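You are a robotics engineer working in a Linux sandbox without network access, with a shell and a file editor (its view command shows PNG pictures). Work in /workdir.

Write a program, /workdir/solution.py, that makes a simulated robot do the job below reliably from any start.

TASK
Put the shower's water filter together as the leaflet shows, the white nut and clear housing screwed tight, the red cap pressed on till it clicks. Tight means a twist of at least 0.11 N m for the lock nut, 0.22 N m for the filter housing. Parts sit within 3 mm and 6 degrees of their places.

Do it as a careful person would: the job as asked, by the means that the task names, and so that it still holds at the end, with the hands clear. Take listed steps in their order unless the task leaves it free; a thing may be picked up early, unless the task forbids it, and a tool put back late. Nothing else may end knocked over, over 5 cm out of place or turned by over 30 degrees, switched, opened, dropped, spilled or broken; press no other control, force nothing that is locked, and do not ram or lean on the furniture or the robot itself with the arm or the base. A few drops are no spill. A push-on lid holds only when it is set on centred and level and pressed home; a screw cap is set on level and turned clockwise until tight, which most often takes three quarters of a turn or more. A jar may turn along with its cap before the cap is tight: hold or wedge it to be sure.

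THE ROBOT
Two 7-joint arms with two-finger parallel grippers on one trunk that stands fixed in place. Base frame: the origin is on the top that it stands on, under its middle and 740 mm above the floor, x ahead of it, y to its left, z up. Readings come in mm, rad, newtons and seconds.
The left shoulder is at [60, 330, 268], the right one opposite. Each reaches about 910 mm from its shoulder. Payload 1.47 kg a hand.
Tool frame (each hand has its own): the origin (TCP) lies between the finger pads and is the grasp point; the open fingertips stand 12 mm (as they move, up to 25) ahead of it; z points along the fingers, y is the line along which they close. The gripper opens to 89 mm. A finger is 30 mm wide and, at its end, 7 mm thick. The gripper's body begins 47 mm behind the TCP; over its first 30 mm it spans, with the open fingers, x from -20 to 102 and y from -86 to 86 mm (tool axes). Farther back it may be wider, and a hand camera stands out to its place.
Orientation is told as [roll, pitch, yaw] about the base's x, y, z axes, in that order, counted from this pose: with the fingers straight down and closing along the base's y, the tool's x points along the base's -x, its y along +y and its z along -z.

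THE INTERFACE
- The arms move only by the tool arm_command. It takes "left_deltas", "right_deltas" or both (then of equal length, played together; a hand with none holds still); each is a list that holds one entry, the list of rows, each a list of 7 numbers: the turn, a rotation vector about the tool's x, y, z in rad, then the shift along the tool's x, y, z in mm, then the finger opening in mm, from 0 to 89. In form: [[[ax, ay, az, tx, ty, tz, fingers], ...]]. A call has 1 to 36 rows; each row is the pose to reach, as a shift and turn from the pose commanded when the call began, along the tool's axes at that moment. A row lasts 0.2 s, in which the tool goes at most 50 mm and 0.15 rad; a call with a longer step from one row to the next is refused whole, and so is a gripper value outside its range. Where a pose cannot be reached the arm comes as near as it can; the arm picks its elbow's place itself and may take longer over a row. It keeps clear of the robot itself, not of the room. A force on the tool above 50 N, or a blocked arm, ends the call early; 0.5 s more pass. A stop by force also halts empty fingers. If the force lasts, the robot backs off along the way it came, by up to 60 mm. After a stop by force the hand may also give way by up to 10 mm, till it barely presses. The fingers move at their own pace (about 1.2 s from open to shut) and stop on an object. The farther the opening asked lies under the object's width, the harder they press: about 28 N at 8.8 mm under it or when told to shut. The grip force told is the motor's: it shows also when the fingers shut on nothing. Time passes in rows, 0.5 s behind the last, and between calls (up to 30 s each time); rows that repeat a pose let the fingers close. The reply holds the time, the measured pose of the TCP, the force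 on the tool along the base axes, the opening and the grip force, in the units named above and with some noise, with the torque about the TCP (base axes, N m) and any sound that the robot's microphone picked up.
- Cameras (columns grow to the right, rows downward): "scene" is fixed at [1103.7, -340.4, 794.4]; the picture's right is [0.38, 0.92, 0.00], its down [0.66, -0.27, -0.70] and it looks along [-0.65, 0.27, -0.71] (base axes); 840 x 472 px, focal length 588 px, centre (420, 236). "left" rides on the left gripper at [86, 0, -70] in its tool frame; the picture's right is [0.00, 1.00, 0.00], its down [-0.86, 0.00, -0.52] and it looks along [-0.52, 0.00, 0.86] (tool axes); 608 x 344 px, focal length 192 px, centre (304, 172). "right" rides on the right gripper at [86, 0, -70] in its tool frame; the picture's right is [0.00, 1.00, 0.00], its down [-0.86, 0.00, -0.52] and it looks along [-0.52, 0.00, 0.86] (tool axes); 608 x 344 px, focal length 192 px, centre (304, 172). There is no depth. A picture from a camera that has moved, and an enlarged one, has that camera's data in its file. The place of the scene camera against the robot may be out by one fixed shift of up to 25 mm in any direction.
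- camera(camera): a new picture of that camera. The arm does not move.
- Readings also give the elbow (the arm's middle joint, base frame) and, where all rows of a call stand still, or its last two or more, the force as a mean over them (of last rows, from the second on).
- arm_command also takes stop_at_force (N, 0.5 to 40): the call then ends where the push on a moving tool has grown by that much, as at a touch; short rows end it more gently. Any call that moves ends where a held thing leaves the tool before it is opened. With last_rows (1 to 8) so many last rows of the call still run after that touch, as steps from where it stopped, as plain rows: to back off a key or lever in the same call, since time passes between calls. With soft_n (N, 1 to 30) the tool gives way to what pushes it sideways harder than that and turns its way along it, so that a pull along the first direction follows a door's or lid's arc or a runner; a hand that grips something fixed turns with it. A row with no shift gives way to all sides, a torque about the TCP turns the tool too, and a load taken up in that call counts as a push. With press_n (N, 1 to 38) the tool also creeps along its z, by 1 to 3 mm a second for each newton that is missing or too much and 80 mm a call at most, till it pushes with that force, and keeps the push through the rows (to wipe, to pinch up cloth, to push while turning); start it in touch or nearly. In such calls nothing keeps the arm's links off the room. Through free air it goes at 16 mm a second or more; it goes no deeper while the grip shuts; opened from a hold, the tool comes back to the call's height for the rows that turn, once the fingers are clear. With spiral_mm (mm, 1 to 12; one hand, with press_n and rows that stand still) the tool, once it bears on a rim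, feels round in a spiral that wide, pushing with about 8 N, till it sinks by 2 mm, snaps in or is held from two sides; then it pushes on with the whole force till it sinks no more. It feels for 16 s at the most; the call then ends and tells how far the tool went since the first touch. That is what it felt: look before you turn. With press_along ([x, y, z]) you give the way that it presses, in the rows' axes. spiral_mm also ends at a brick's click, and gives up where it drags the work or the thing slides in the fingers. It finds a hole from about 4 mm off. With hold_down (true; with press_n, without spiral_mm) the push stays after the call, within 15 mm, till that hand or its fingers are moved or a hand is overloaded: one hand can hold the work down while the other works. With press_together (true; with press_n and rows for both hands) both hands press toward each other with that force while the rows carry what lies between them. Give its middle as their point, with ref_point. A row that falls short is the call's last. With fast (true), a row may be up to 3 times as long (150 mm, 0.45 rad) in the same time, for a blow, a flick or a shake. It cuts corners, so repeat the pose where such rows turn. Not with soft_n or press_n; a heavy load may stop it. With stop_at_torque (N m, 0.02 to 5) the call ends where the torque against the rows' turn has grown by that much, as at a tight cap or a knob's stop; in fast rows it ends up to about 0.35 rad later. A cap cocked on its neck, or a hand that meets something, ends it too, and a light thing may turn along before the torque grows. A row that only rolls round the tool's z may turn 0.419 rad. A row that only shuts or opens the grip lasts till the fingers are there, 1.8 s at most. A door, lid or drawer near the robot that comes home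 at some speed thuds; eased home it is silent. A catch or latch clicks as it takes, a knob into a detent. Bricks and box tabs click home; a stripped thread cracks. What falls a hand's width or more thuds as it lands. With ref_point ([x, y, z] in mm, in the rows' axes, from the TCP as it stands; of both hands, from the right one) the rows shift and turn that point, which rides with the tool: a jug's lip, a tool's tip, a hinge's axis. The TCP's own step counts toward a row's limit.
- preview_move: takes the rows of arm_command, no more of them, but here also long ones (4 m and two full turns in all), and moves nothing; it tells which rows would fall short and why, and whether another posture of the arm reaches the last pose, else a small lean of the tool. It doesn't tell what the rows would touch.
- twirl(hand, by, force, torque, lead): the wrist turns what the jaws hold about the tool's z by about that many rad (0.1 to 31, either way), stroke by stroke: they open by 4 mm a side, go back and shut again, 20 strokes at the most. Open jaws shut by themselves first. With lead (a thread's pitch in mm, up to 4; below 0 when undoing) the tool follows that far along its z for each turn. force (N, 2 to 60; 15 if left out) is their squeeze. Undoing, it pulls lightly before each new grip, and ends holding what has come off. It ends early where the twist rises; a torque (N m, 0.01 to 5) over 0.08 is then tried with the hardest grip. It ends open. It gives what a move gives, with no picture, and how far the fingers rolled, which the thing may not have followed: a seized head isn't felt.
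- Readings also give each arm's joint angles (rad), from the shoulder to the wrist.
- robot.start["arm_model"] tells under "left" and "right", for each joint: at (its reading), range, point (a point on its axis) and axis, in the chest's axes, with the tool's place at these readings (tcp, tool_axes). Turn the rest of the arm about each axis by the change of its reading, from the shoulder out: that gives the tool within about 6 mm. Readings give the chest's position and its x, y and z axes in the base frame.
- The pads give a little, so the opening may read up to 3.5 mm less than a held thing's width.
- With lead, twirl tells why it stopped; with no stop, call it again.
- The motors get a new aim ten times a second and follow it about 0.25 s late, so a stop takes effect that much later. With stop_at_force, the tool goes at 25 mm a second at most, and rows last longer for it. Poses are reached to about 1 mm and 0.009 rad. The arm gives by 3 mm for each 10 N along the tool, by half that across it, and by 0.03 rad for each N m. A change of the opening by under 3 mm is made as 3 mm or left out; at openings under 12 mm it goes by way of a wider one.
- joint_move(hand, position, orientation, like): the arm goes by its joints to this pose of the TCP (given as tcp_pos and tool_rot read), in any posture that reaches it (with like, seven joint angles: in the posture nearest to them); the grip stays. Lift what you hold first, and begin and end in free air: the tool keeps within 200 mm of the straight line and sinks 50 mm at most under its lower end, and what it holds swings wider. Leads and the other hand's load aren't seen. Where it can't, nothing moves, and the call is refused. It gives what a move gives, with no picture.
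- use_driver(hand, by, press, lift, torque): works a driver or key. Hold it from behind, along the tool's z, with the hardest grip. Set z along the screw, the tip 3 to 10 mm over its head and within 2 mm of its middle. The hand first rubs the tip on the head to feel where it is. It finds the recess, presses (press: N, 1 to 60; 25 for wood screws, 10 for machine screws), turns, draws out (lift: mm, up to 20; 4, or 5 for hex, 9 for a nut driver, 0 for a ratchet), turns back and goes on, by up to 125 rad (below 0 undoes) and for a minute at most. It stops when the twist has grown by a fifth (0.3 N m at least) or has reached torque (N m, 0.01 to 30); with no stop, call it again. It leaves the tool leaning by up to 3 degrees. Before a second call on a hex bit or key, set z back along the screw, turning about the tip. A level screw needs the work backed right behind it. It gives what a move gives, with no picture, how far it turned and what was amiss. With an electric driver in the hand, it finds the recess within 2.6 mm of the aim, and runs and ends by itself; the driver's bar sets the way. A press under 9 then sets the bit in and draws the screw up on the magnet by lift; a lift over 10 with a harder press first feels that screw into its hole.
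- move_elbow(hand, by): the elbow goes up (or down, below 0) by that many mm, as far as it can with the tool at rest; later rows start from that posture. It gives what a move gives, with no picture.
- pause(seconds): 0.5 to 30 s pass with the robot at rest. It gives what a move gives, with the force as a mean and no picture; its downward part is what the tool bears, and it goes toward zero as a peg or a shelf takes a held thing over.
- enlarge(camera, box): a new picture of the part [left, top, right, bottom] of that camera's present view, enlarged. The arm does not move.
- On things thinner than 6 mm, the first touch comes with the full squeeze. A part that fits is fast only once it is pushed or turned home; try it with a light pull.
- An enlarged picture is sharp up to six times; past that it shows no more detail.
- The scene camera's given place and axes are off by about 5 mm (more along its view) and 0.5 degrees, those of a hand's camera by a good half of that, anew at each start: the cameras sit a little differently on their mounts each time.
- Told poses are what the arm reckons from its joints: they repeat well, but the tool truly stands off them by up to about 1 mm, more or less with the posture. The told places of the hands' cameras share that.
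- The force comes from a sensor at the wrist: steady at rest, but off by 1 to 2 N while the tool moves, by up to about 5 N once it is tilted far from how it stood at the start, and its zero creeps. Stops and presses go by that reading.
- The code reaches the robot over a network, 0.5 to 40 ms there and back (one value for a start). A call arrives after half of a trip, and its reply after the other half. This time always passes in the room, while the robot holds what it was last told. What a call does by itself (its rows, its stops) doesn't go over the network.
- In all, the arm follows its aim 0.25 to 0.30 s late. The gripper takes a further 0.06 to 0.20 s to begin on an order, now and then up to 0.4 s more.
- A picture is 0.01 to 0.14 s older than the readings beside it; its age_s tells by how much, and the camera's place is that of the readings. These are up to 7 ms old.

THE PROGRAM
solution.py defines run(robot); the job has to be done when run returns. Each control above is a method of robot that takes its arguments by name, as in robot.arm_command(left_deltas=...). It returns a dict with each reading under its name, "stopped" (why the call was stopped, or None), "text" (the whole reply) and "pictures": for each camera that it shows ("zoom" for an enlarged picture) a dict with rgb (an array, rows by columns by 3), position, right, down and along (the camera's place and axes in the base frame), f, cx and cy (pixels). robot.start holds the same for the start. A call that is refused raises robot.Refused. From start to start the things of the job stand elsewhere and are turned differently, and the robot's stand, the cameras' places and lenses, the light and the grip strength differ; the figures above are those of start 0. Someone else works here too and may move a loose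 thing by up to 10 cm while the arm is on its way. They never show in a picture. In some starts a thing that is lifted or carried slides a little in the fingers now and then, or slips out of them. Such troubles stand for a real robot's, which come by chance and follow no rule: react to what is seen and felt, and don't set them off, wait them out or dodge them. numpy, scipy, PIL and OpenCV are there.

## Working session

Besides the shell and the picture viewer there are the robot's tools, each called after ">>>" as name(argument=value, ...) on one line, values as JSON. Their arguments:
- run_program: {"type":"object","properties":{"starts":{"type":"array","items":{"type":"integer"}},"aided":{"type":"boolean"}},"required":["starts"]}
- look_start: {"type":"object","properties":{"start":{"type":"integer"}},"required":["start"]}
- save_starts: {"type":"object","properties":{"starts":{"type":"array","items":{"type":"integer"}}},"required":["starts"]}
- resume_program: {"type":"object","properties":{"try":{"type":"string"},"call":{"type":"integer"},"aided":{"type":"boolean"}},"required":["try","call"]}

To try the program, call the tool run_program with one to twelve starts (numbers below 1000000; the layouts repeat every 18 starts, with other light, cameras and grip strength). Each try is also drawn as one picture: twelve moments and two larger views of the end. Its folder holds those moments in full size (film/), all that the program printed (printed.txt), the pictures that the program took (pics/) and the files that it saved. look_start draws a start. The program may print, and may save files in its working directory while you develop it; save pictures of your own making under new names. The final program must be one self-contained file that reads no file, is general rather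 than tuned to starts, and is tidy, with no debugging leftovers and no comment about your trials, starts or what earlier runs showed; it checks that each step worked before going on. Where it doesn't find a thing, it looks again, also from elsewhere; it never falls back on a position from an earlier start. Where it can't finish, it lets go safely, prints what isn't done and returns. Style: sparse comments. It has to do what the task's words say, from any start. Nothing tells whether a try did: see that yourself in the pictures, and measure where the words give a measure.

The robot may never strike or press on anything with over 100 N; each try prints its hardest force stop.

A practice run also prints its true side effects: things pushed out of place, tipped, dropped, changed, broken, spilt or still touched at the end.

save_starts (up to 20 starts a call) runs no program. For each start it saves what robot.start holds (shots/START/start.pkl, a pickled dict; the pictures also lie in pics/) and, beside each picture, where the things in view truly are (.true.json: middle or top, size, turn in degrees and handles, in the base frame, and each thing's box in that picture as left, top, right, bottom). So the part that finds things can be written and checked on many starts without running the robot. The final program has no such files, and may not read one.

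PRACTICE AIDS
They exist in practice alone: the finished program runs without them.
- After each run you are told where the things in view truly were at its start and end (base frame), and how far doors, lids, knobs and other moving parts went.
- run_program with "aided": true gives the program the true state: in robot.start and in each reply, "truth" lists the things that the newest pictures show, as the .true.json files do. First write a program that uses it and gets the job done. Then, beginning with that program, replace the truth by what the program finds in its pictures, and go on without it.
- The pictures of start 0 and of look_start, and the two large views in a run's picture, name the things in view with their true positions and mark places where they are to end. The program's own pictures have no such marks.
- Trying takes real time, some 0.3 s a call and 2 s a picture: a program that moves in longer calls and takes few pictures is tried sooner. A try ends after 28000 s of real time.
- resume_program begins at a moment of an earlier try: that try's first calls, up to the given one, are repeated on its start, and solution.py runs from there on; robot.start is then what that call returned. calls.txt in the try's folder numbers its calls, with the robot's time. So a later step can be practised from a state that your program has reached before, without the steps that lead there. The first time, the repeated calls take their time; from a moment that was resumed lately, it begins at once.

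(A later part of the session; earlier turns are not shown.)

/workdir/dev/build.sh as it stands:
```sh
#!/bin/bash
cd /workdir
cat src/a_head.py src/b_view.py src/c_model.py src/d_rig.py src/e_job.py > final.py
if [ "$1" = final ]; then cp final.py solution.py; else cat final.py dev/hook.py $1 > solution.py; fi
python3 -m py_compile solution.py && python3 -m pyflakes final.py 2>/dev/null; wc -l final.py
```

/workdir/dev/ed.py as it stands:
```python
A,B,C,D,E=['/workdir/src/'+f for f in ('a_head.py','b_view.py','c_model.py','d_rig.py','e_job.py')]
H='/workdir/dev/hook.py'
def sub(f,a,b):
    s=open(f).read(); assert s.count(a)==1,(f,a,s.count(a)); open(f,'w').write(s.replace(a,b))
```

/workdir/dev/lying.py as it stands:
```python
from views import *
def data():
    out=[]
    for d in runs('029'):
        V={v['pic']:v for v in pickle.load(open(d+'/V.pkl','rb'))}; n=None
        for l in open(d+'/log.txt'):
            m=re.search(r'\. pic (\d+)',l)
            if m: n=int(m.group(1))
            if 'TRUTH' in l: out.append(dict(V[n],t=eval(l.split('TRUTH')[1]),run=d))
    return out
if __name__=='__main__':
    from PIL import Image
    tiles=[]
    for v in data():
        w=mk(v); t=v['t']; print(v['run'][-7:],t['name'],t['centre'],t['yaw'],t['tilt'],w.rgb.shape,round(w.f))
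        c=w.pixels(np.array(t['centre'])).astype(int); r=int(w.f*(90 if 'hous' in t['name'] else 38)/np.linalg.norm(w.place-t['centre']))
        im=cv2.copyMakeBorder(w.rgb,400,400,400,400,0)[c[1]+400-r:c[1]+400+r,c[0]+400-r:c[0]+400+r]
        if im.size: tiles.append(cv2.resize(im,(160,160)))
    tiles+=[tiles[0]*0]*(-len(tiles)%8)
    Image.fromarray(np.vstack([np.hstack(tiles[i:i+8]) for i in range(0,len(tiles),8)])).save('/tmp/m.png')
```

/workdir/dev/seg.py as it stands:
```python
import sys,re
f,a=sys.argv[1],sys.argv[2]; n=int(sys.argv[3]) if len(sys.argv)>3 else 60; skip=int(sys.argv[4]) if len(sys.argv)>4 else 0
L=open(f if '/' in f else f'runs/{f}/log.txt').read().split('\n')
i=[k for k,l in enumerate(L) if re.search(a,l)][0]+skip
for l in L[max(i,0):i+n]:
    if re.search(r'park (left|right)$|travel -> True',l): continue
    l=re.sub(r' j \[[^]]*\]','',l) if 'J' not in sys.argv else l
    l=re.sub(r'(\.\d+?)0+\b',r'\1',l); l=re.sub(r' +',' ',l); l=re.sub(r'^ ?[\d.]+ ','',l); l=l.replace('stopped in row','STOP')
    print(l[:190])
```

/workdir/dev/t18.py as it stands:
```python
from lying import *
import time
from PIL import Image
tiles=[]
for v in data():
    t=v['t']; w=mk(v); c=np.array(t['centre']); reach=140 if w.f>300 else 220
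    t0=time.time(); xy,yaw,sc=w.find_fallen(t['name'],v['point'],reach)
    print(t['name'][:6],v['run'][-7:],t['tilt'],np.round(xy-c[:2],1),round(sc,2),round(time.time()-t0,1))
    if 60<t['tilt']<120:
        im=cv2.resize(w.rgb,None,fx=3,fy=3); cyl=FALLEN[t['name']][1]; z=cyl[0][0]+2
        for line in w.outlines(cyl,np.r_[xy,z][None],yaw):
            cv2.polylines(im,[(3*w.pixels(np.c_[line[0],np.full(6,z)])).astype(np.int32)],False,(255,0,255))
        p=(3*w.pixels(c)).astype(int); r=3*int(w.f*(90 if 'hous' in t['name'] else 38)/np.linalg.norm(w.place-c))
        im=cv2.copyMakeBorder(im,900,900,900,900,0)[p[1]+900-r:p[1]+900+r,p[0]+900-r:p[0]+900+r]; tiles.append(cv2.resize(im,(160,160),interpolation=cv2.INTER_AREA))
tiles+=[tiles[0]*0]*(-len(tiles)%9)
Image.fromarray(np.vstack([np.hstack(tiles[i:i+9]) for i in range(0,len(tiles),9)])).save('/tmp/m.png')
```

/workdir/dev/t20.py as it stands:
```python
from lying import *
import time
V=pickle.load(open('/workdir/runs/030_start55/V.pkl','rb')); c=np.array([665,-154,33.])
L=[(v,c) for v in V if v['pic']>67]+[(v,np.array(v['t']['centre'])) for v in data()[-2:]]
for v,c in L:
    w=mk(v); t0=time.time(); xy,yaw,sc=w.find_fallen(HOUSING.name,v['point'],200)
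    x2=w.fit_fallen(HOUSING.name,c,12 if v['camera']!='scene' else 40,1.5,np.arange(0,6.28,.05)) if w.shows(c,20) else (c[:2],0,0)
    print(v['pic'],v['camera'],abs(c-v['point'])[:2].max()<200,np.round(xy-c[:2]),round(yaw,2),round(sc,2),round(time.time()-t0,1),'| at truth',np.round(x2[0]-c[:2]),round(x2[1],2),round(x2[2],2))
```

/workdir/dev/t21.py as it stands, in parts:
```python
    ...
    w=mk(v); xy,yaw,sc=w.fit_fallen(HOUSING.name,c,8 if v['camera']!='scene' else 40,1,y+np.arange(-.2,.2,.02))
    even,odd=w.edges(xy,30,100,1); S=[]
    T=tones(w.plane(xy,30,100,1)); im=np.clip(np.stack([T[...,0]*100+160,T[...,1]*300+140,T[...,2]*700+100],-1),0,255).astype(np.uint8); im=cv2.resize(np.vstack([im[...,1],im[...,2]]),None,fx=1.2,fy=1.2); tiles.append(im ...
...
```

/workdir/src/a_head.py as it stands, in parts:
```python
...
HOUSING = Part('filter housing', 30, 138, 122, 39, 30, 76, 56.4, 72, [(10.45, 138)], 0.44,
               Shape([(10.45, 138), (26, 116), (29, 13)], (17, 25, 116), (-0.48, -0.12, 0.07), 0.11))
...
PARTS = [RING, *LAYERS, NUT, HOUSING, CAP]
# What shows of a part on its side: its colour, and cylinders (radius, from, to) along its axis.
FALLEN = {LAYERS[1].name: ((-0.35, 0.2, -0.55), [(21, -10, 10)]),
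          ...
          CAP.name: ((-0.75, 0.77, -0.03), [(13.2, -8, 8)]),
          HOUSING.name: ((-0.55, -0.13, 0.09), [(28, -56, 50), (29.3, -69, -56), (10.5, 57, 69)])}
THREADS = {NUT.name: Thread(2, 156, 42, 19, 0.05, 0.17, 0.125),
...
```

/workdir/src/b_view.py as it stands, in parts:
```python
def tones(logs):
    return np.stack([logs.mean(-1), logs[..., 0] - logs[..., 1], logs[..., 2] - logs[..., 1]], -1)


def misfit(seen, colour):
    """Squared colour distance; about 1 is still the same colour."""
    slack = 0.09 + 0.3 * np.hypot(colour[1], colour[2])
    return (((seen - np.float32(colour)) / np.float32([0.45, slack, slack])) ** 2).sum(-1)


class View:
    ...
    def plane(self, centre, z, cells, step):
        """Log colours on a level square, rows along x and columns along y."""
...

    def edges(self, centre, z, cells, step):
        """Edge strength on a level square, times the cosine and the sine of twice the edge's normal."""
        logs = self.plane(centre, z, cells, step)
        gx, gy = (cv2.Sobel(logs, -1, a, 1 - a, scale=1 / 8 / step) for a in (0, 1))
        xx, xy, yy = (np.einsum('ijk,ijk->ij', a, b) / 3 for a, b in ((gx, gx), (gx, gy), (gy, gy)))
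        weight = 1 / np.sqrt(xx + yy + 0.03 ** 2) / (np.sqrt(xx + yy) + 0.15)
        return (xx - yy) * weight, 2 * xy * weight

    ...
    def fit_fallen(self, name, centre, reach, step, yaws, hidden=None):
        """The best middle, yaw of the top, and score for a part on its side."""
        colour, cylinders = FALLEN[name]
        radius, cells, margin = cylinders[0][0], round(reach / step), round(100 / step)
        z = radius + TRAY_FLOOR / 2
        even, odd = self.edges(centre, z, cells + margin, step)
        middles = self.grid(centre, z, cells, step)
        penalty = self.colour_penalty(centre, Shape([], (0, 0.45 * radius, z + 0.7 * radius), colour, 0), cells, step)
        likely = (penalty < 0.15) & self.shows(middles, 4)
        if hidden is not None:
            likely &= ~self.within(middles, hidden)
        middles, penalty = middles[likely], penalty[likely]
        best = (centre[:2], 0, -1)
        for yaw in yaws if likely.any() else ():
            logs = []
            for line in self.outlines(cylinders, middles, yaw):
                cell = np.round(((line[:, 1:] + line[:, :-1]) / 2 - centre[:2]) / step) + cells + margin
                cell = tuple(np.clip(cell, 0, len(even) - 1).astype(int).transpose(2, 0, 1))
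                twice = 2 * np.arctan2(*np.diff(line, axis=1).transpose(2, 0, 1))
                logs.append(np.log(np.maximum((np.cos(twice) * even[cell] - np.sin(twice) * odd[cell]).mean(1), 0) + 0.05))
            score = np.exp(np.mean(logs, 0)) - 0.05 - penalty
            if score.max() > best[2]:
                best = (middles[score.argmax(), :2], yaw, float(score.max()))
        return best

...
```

View /tmp/m.png

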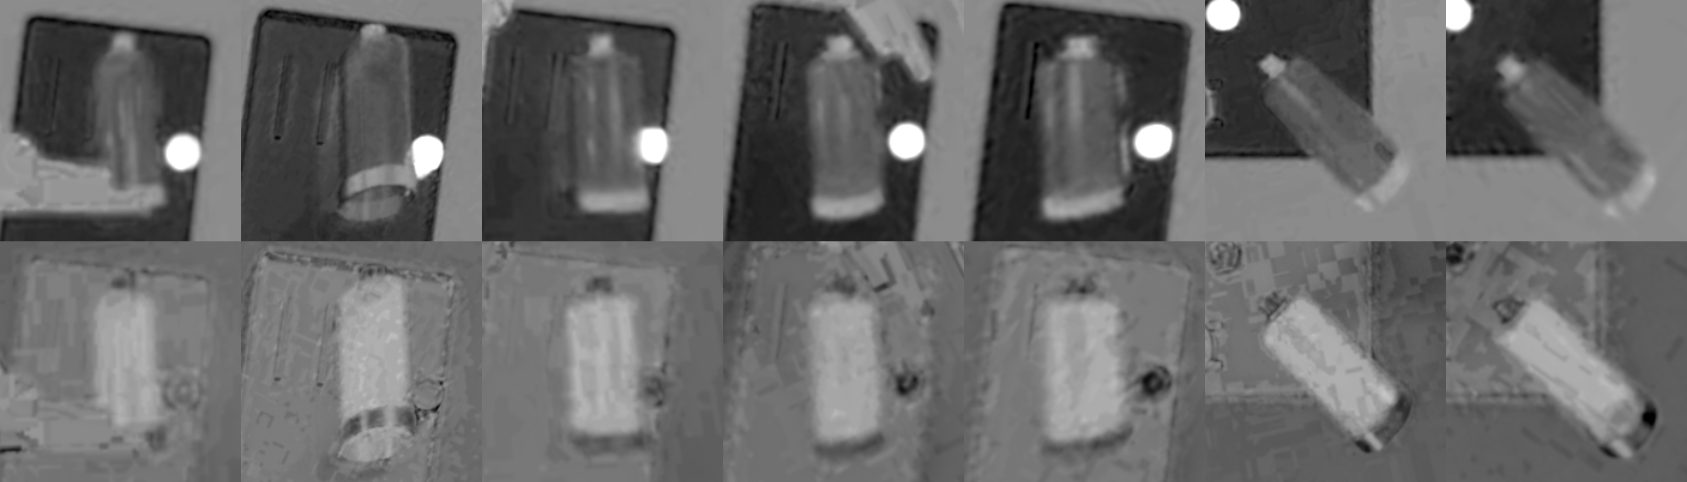

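```bash
cd /workdir/dev && cat > /tmp/p.py <<'E'
from ed import *
sub(B,'''    def edges(self, centre, z, cells, step):''','''    def edges(self, centre, z, cells, step, by_tint=False):''')
sub(B,'''        logs = self.plane(centre, z, cells, step)
        gx, gy''','''        logs = self.plane(centre, z, cells, step)
        if by_tint:
            logs = cv2.GaussianBlur(tones(logs), (0, 0), 1.5 / step) * np.float32([0.3, 4, 20])
        gx, gy''')
sub(B,"self.edges(centre, z, cells + margin, step)","self.edges(centre, z, cells + margin, step, name == HOUSING.name)")
sub(A,"(-0.55, -0.13, 0.09), [(28, -56, 50), (29.3, -69, -56), (10.5, 57, 69)]","(-0.5, -0.15, 0.1), [(27.5, -55, 53), (29, -69, -55), (10.5, 55, 69)]")
E
PYTHONPATH=. python3 /tmp/p.py; ./build.sh; python3 t20.py; sed -i 's/w.edges(xy,30,100,1)/w.edges(xy,30,100,1,True)/' t21.py; python3 t21.py
```

```text
1324 final.py
68 right True [-0. -0.] 3.2 0.12 3.8 | at truth [0. 0.] 3.2 0.11
70 scene False [-290.   82.] 3.31 0.09 4.5 | at truth [0. 0.] 0 0
71 scene True [-1. 30.] 6.25 0.12 6.2 | at truth [-2. 30.] 6.25 0.11
72 scene False [-281.   77.] 3.2 0.1 4.0 | at truth [0. 0.] 0 0
73 right False [-12. -14.] 3.48 0.09 2.3 | at truth [2. 2.] 3.15 0.17
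74 right True [0. 2.] 3.22 0.22 3.7 | at truth [0. 3.] 3.2 0.21
75 right True [-2. -3.] 3.21 0.19 3.4 | at truth [ 2. -3.] 3.2 0.18
76 right False [-37.   1.] 0.82 0.1 3.9 | at truth [6. 3.] 3.25 0.15
77 right False [-40.  95.] 5.61 0.09 2.3 | at truth [0. 0.] 0 0
78 left False [ 37. 564.] 0.33 0.02 1.8 | at truth [0. 0.] 0 0
79 left False [258. 560.] 2.79 -0.01 2.5 | at truth [0. 0.] 0 0
80 left True [ 1. -4.] 3.15 0.2 3.3 | at truth [ 2. -4.] 3.15 0.19
81 left False [-111.   76.] 0.34 0.02 0.7 | at truth [0. 0.] 0 0
82 left False [-111.   16.] 5.96 0.13 3.6 | at truth [ 9. -2.] 3.2 0.23
84 scene False [-282.   76.] 3.18 0.08 4.5 | at truth [0. 0.] 0 0
85 scene True [64. 34.] 2.48 0.1 6.2 | at truth [-2. 28.] 6.25 0.12
86 scene False [-269.   75.] 3.13 0.1 3.8 | at truth [0. 0.] 0 0
32 left True [-1.  2.] 3.94 0.18 3.7 | at truth [0. 3.] 3.95 0.18
33 left True [2. 4.] 3.98 0.16 4.4 | at truth [3. 4.] 4.0 0.14
68 [0.23 0.24 0.15 0.13 0.02 0.37 0.22 0.12 0.05 0.11 0.03 0.27] body [-0.16 -0.1   0.1 ] collar [-1.2   0.02  0.06] beside [-0.52 -0.26  0.04]
71 [0.2  0.25 0.08 0.24 0.1  0.03 0.26 0.09 0.06 0.09 0.04 0.32] body [-0.5  -0.18  0.11] collar [0.01 0.02 0.02] beside [-0.42  0.54  0.02]
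74 [0.32 0.24 0.35 0.22 0.09 0.28 0.36 0.08 0.15 0.3  0.34 0.18] body [-0.37 -0.13  0.09] collar [-0.41  0.04 -0.01] beside [-0.53 -0.21  0.04]
75 [ 0.25  0.32  0.39  0.07  0.3   0.22  0.4  -0.06  0.05  0.19  0.24  0.24] body [-0.62 -0.16  0.09] collar [-0.65  0.06 -0.02] beside [-0.76 -0.29  0.03]
80 [ 0.19  0.29  0.39  0.26  0.3   0.1   0.36 -0.02  0.11  0.25  0.33  0.2 ] body [-0.55 -0.17  0.09] collar [-0.55  0.07 -0.01] beside [-0.66 -0.3   0.04]
32 [ 0.33  0.31  0.39  0.29  0.14  0.23 -0.15  0.05  0.22  0.17  0.24  0.3 ] body [-0.59 -0.15  0.09] collar [-0.69  0.07 -0.03] beside [-0.94 -0.3   0.02]
33 [ 0.31  0.32  0.18 -0.1   0.41  0.11  0.16 -0.13  0.24  0.27  0.43  0.25] body [-0.72 -0.16  0.1 ] collar [-0.77  0.06 -0.02] beside [-0.91 -0.33  0.02]
```

```bash
cd /workdir/dev && cat > /tmp/p.py <<'E'
from ed import *
sub(B,'''def misfit(seen, colour):
    """Squared colour distance; about 1 is still the same colour."""
    slack = 0.09 + 0.3 * np.hypot(colour[1], colour[2])
    return (((seen - np.float32(colour)) / np.float32([0.45, slack, slack])) ** 2).sum(-1)
''','''def misfit(seen, colour):
    """Squared colour distance; about 1 is still the same colour."""
    slack = 0.09 + 0.3 * np.hypot(colour[1], colour[2])
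    slacks = (0.6, slack, 0.035) if colour == TINT else (0.45, slack, slack)
    return (((seen - np.float32(colour)) / np.float32(slacks)) ** 2).sum(-1)
''')
sub(A,"HOUSING.name: ((-0.5, -0.15, 0.1), ","HOUSING.name: (TINT, ")
sub(A,"# What shows of a part on its side","TINT = (-0.5, -0.15, 0.1)\n# What shows of a part on its side")
sub(B,"self.edges(centre, z, cells + margin, step, name == HOUSING.name)","self.edges(centre, z, cells + margin, step, colour == TINT)")
sub(B,"(0, 0.45 * radius, z + 0.7 * radius)","(0, -0.7 * max(cylinders[0][1], -30), z + 0.6 * radius)")
sub(B,"likely = (penalty < 0.15)","likely = (penalty < 0.12)")
E
PYTHONPATH=. python3 /tmp/p.py; ./build.sh; python3 t20.py; python3 t18.py
```

```text
1326 final.py
68 right True [-0. -0.] 3.2 0.13 0.5 | at truth [0. 0.] 3.2 0.13
70 scene False [-282.   92.] -0.04 0.07 0.1 | at truth [0. 0.] 0 0
71 scene True [-1. 30.] 6.25 0.12 1.6 | at truth [-2. 30.] 6.25 0.11
72 scene False [-276.   84.] 2.97 0.09 0.2 | at truth [0. 0.] 0 0
73 right False [-12. -14.] 3.48 0.09 0.4 | at truth [2. 0.] 3.15 0.17
74 right True [0. 2.] 3.22 0.22 0.5 | at truth [0. 3.] 3.2 0.21
75 right True [-2. -3.] 3.21 0.18 0.5 | at truth [ 2. -3.] 3.2 0.17
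76 right False [-31.  -2.] 3.23 0.09 0.4 | at truth [6. 3.] 3.25 0.15
77 right False [-232.  294.] 0 -1 0.0 | at truth [0. 0.] 0 0
78 left False [-167.  528.] 0 -1 0.0 | at truth [0. 0.] 0 0
79 left False [ 54. 451.] 0 -1 0.0 | at truth [0. 0.] 0 0
80 left True [ 1. -4.] 3.15 0.19 0.5 | at truth [ 2. -4.] 3.15 0.19
81 left False [-219.  273.] 0 -1 0.0 | at truth [0. 0.] 0 0
82 left False [-37.   9.] 0.7 0.09 0.4 | at truth [ 9. -2.] 3.2 0.23
84 scene False [-274.  108.] 5.88 0.07 0.1 | at truth [0. 0.] 0 0
85 scene True [ 0. 23.] 6.17 0.11 1.7 | at truth [-2. 28.] 6.25 0.12
86 scene False [-270.   76.] 3.14 0.08 0.2 | at truth [0. 0.] 0 0
32 left True [-1.  2.] 3.94 0.19 0.5 | at truth [0. 3.] 3.95 0.18
33 left True [2. 4.] 3.98 0.16 0.5 | at truth [3. 4.] 4.0 0.14
orange start14 180 [-24.  -8.] -0.02 0.0
orange start14 180 [-4.  6.] 0.12 0.1
black  start14 90 [-1.  2.] 0.46 0.1
black  start14 90 [0. 2.] 0.54 0.2
lock n start14 90 [0.5 1.5] 0.54 0.6
lock n start14 90 [0.5 0.5] 0.34 1.9
dust c start14 180 [2.5 1.5] 0.14 0.0
dust c start14 180 [ 35.5 243.5] 0.33 0.0
gold c _start4 90 [-1. -1.] 0.39 0.0
gold c _start4 90 [ 1. -1.] 0.33 0.1
orange _start4 90 [-2.  0.] 0.48 0.0
orange _start4 90 [0. 1.] 0.33 0.1
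black  _start4 90 [-2.  1.] 0.53 0.1
black  _start4 90 [0. 1.] 0.52 0.2
lock n _start4 90 [-2.5  1. ] 0.48 0.5
lock n _start4 90 [-1.5  0. ] 0.34 1.9
dust c _start4 0 [2.5 2. ] 0.17 0.0
dust c _start4 0 [-0.5  0. ] 0.27 0.0
black  start45 90 [0. 0.] 0.53 0.2
lock n start45 90 [0. 0.] 0.52 0.6
lock n start45 90 [1. 0.] 0.34 1.9
dust c start45 89 [0. 0.] 0.47 0.0
dust c start45 89 [1. 0.] 0.37 0.0
gold c start48 90 [ 1. -3.] 0.39 0.0
gold c start48 90 [ 1. -2.] 0.29 0.1
orange start48 90 [-1. -1.] 0.38 0.0
orange start48 90 [-1.  0.] 0.23 0.1
black  start48 90 [-78.   3.] 0.34 0.1
black  start48 90 [ 0. -1.] 0.4 0.2
lock n start48 90 [ 1. -1.] 0.49 0.5
lock n start48 90 [0. 0.] 0.4 2.0
filter start48 95 [-0.9  1.7] 0.19 0.2
filter start48 95 [2.1 3.7] 0.16 0.2
```

```bash
cd /workdir && python3 dev/seg.py 029_start14 "turn_over filter" 50 0 J | cut -c1-200; python3 dev/seg.py 029_start45 "turn_over gold" 16 0 J | cut -c1-200
```

```text
#149 turn_over filter housing [773.5, -159.5, 94.0] [0.23, 1.02, 1.81, 2.59, 3.38, 4.16, 4.95, 5.73]
#150 . preview right hand would fall short: row 3, 4, 5, 6 (row 3: the arm is stretched; short by 2.0 mm and 0.14 rad; no clear posture reaches the last pose from here; it does with the
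#151 . preview right hand would fall short: row 1, 2, 3, 4, 5, 6, 7, 8 (row 1: the arm is stretched; short by 1.0 mm and 0.349 rad; no clear posture reaches the last pose from here; it 
#152 . preview right hand would fall short: row 1, 3, 4, 5, 6, 7, 8 (row 1: the arm is stretched; short by 37.0 mm and 0.0 rad; no clear posture reaches the last pose from here; it does
#153 . preview right hand would fall short: row 1, 2, 3, 4, 5, 6, 7, 8, 9, 10 (row 1: the arm is stretched; short by 37.0 mm and 0.0 rad; no clear posture reaches the last pose from her
#153 swing right [774.64, -164.29, 205.0, 4.95, -0.35]
#154 . arm r 6 [694.4,-181.6,388.8] F [0.0,-0.6,-0.1] M 0.02 w 76.0 j [-0.03, 0.52, 0.04, 1.07, 0.68, 1.46, -1.45] 
#155 . joi r 0 {like:[0.139,0.253,-0.09,1.292..7]} [579.8,-209.4,389.9] F [0.0,-0.4,-0.4] M 0.0 w 76.0 j [0.16, 0.25, -0.12, 1.29, 0.37, 1.66, 1.41] 
#155 <- swing True
#156 . preview right hand would fall short: row 1, 2 (row 1: the arm is stretched; short by 71.0 mm and 0.0 rad; no clear posture reaches the last pose from here; it does with the tool 
#156 travel -> False
#157 . preview right hand would fall short: row 1, 2, 3 (row 1: the arm is stretched; short by 12.0 mm and 0.035 rad; no clear posture reaches the last pose from here; it does with the 
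#158 . preview right hand would fall short: row 1, 2, 3, 4 (row 1: the arm is stretched; short by 41.0 mm and 0.157 rad; no clear posture reaches the last pose from here; it does with t
#158 swing right [777.69, -162.08, 205.0, 5.73, -0.35]
#159 . joi r 0 {like:[0.099,0.656,0.037,0.626..7]} [583.1,-208.0,389.7] F [0.4,-0.7,-0.5] M -0.02 w 76.0 j [0.11, 0.66, 0.0, 0.62, 0.25, 2.13, 0.77] 
#159 <- swing True
#160 . preview right hand would fall short: row 1, 2 (row 1: the arm is stretched; short by 250.0 mm and 0.0 rad; no clear posture reaches the last pose from here; it does with the tool
#160 travel -> False
#162 . arm r 14 [771.3,-163.4,204.6] F [0.0,-0.4,-0.4] M 0.02 w 82.0 j [0.27, 0.83, -0.22, 0.98, 0.48, 1.16, 2.1] 
#162 first_reached -> St(0.0,r,4.16,0)
#163 . arm r 4 {stop_at_f:5} [770.0,-163.6,152.4] F [0.3,-0.4,0.0] M 0.03 w 82.0 j [0.29, 0.84, -0.21, 1.12, 0.5, 1.01, 2.05] 
#164 . arm r 12 {stop_at_f:3} [771.2,-163.4,107.9] F [0.3,-0.5,-0.3] M 0.04 w 82.0 j [0.28, 0.89, -0.2, 1.16, 0.52, 0.92, 2.02] 
#165 . arm r 1 [771.4,-163.3,107.7] F [0.7,-0.3,-0.1] M 0.02 w 56.4 j [0.28, 0.89, -0.2, 1.16, 0.52, 0.92, 2.02] 
#166 . preview right hand would fall short: row 2, 3, 4, 5 (row 2: the arm is stretched; short by 4.0 mm and 0.419 rad; another posture of the arm reaches the last pose)
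#167 . preview right hand would fall short: row 2, 3, 4, 5, 6, 7, 8, 9 (row 2: the arm is stretched; short by 2.0 mm and 0.192 rad; another posture of the arm reaches the last pose)
#168 . preview right hand would fall short: row 1, 2, 3, 4, 5, 6 (row 1: the arm is stretched; short by 120.0 mm and 0.0 rad; another posture of the arm reaches the last pose)
#169 . preview right hand would fall short: row 1, 2, 3, 4, 5, 6, 7, 8, 9, 10 (row 1: the arm is stretched; short by 120.0 mm and 0.0 rad; another posture of the arm reaches the last po
#169 swing right [744.09, -201.96, 277.0, 0.69, 1.02]
#170 . arm r 11 [635.5,-197.0,462.5] F [-0.1,-0.3,-1.4] M 0.0 w 56.4 j [0.29, 0.33, -0.26, 1.03, 0.37, 1.58, 2.22] 
#170 <- swing False
#170 travel -> False
#171 . preview right hand would fall short: row 1, 2, 3 (row 1: the arm is stretched; short by 14.0 mm and 0.192 rad; another posture of the arm reaches the last pose)
#172 . preview right hand would fall short: row 2, 3, 4, 5, 6, 7, 8 (row 2: the arm is stretched; short by 24.0 mm and 0.401 rad; another posture of the arm reaches the last pose)
#173 . preview right hand would fall short: row 1, 2, 3, 4 (row 1: the arm is stretched; short by 12.0 mm and 0.279 rad; another posture of the arm reaches the last pose)
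#174 . preview right hand would fall short: row 2, 3, 4, 5, 6, 7, 8, 9 (row 2: the arm is stretched; short by 21.0 mm and 0.559 rad; another posture of the arm reaches the last pose)
#174 swing right [764.42, -167.7, 277.0, 0.73, 1.02]
#174 <- swing False
#174 travel -> False
#175 . preview right hand would fall short: row 1, 2, 3 (row 1: the arm is stretched; short by 9.0 mm and 0.14 rad; another posture of the arm reaches the last pose)
#176 . preview right hand would fall short: row 2, 3, 4, 5, 6, 7, 8 (row 2: the arm is stretched; short by 18.0 mm and 0.314 rad; another posture of the arm reaches the last pose)
#177 . preview right hand would fall short: row 1, 2, 3, 4 (row 1: the arm is stretched; short by 9.0 mm and 0.262 rad; another posture of the arm reaches the last pose)
#178 . preview right hand would fall short: row 2, 3, 4, 5, 6, 7, 8, 9 (row 2: the arm is stretched; short by 15.0 mm and 0.524 rad; another posture of the arm reaches the last pose)
#178 swing right [724.53, -167.82, 277.0, 0.75, 1.02]
#178 <- swing False
#178 travel -> False
#179 . preview right hand would fall short: row 2, 3, 4, 5, 6, 7 (row 2: the arm is stretched; short by 32.0 mm and 0.471 rad; another posture of the arm reaches the last pose)
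#27 turn_over gold cartridge [195.0, -236.0, 18.0] [0.61, 1.39, 2.18, 2.96, 3.75, 4.53, 5.32, 6.11]
#29 . arm r 13 [195.9,-229.4,205.0] F [-0.1,0.2,0.1] M 0.02 w 60.0 j [0.32, -0.95, 0.47, 2.76, 0.12, 1.52, -0.86] 
#29 first_reached -> St(0.2,r,1.39,0)
#30 . arm r 8 {stop_at_f:5} [195.6,-230.4,70.4] F [0.4,0.2,0.1] M -0.01 w 60.0 j [0.32, -0.66, 0.66, 3.02, 0.24, 0.99, -0.74] 
#31 . arm r 10 {stop_at_f:3} [196.4,-230.0,33.4] F [0.1,0.3,0.0] M 0.02 w 60.0 j [0.24, -0.47, 0.74, 3.05, 0.21, 0.78, -0.68] 
#32 . arm r 1 [196.3,-230.1,33.3] F [0.2,0.3,0.1] M 0.02 w 42.8 j [0.24, -0.47, 0.74, 3.05, 0.2, 0.78, -0.68] 
#34 . arm r 17 [196.4,-231.5,192.9] F [-0.1,0.3,0.4] M 0.02 w 0.0 j [0.33, -0.94, 0.47, 2.79, 0.12, 1.49, -0.85] STOP 5 (right hand): the held thing left the tool; the commanded pose is now 
#34 !! travel Retry('the gold cartridge slipped out of the fingers')
#34 !! turn_over Retry('the gold cartridge slipped out of the fingers')
#34 put_back
#35 . arm r 1 [196.3,-231.5,192.7] F [-0.1,0.3,0.0] M 0.02 w 12.0 j [0.33, -0.94, 0.47, 2.79, 0.12, 1.49, -0.85] 
#36 . arm r 1 [195.9,-231.8,205.8] F [-0.3,-0.2,-0.2] M 0.03 w 12.0 j [0.32, -0.96, 0.45, 2.76, 0.11, 1.52, -0.86] 
#36 approach orange cartridge
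#36 pickings -> [St(3.8,r,2.11,0),St(3.9,r,2.28,0),St(4.6,r,1.93,0),St(5.8,r,2.46,0)..29]
```

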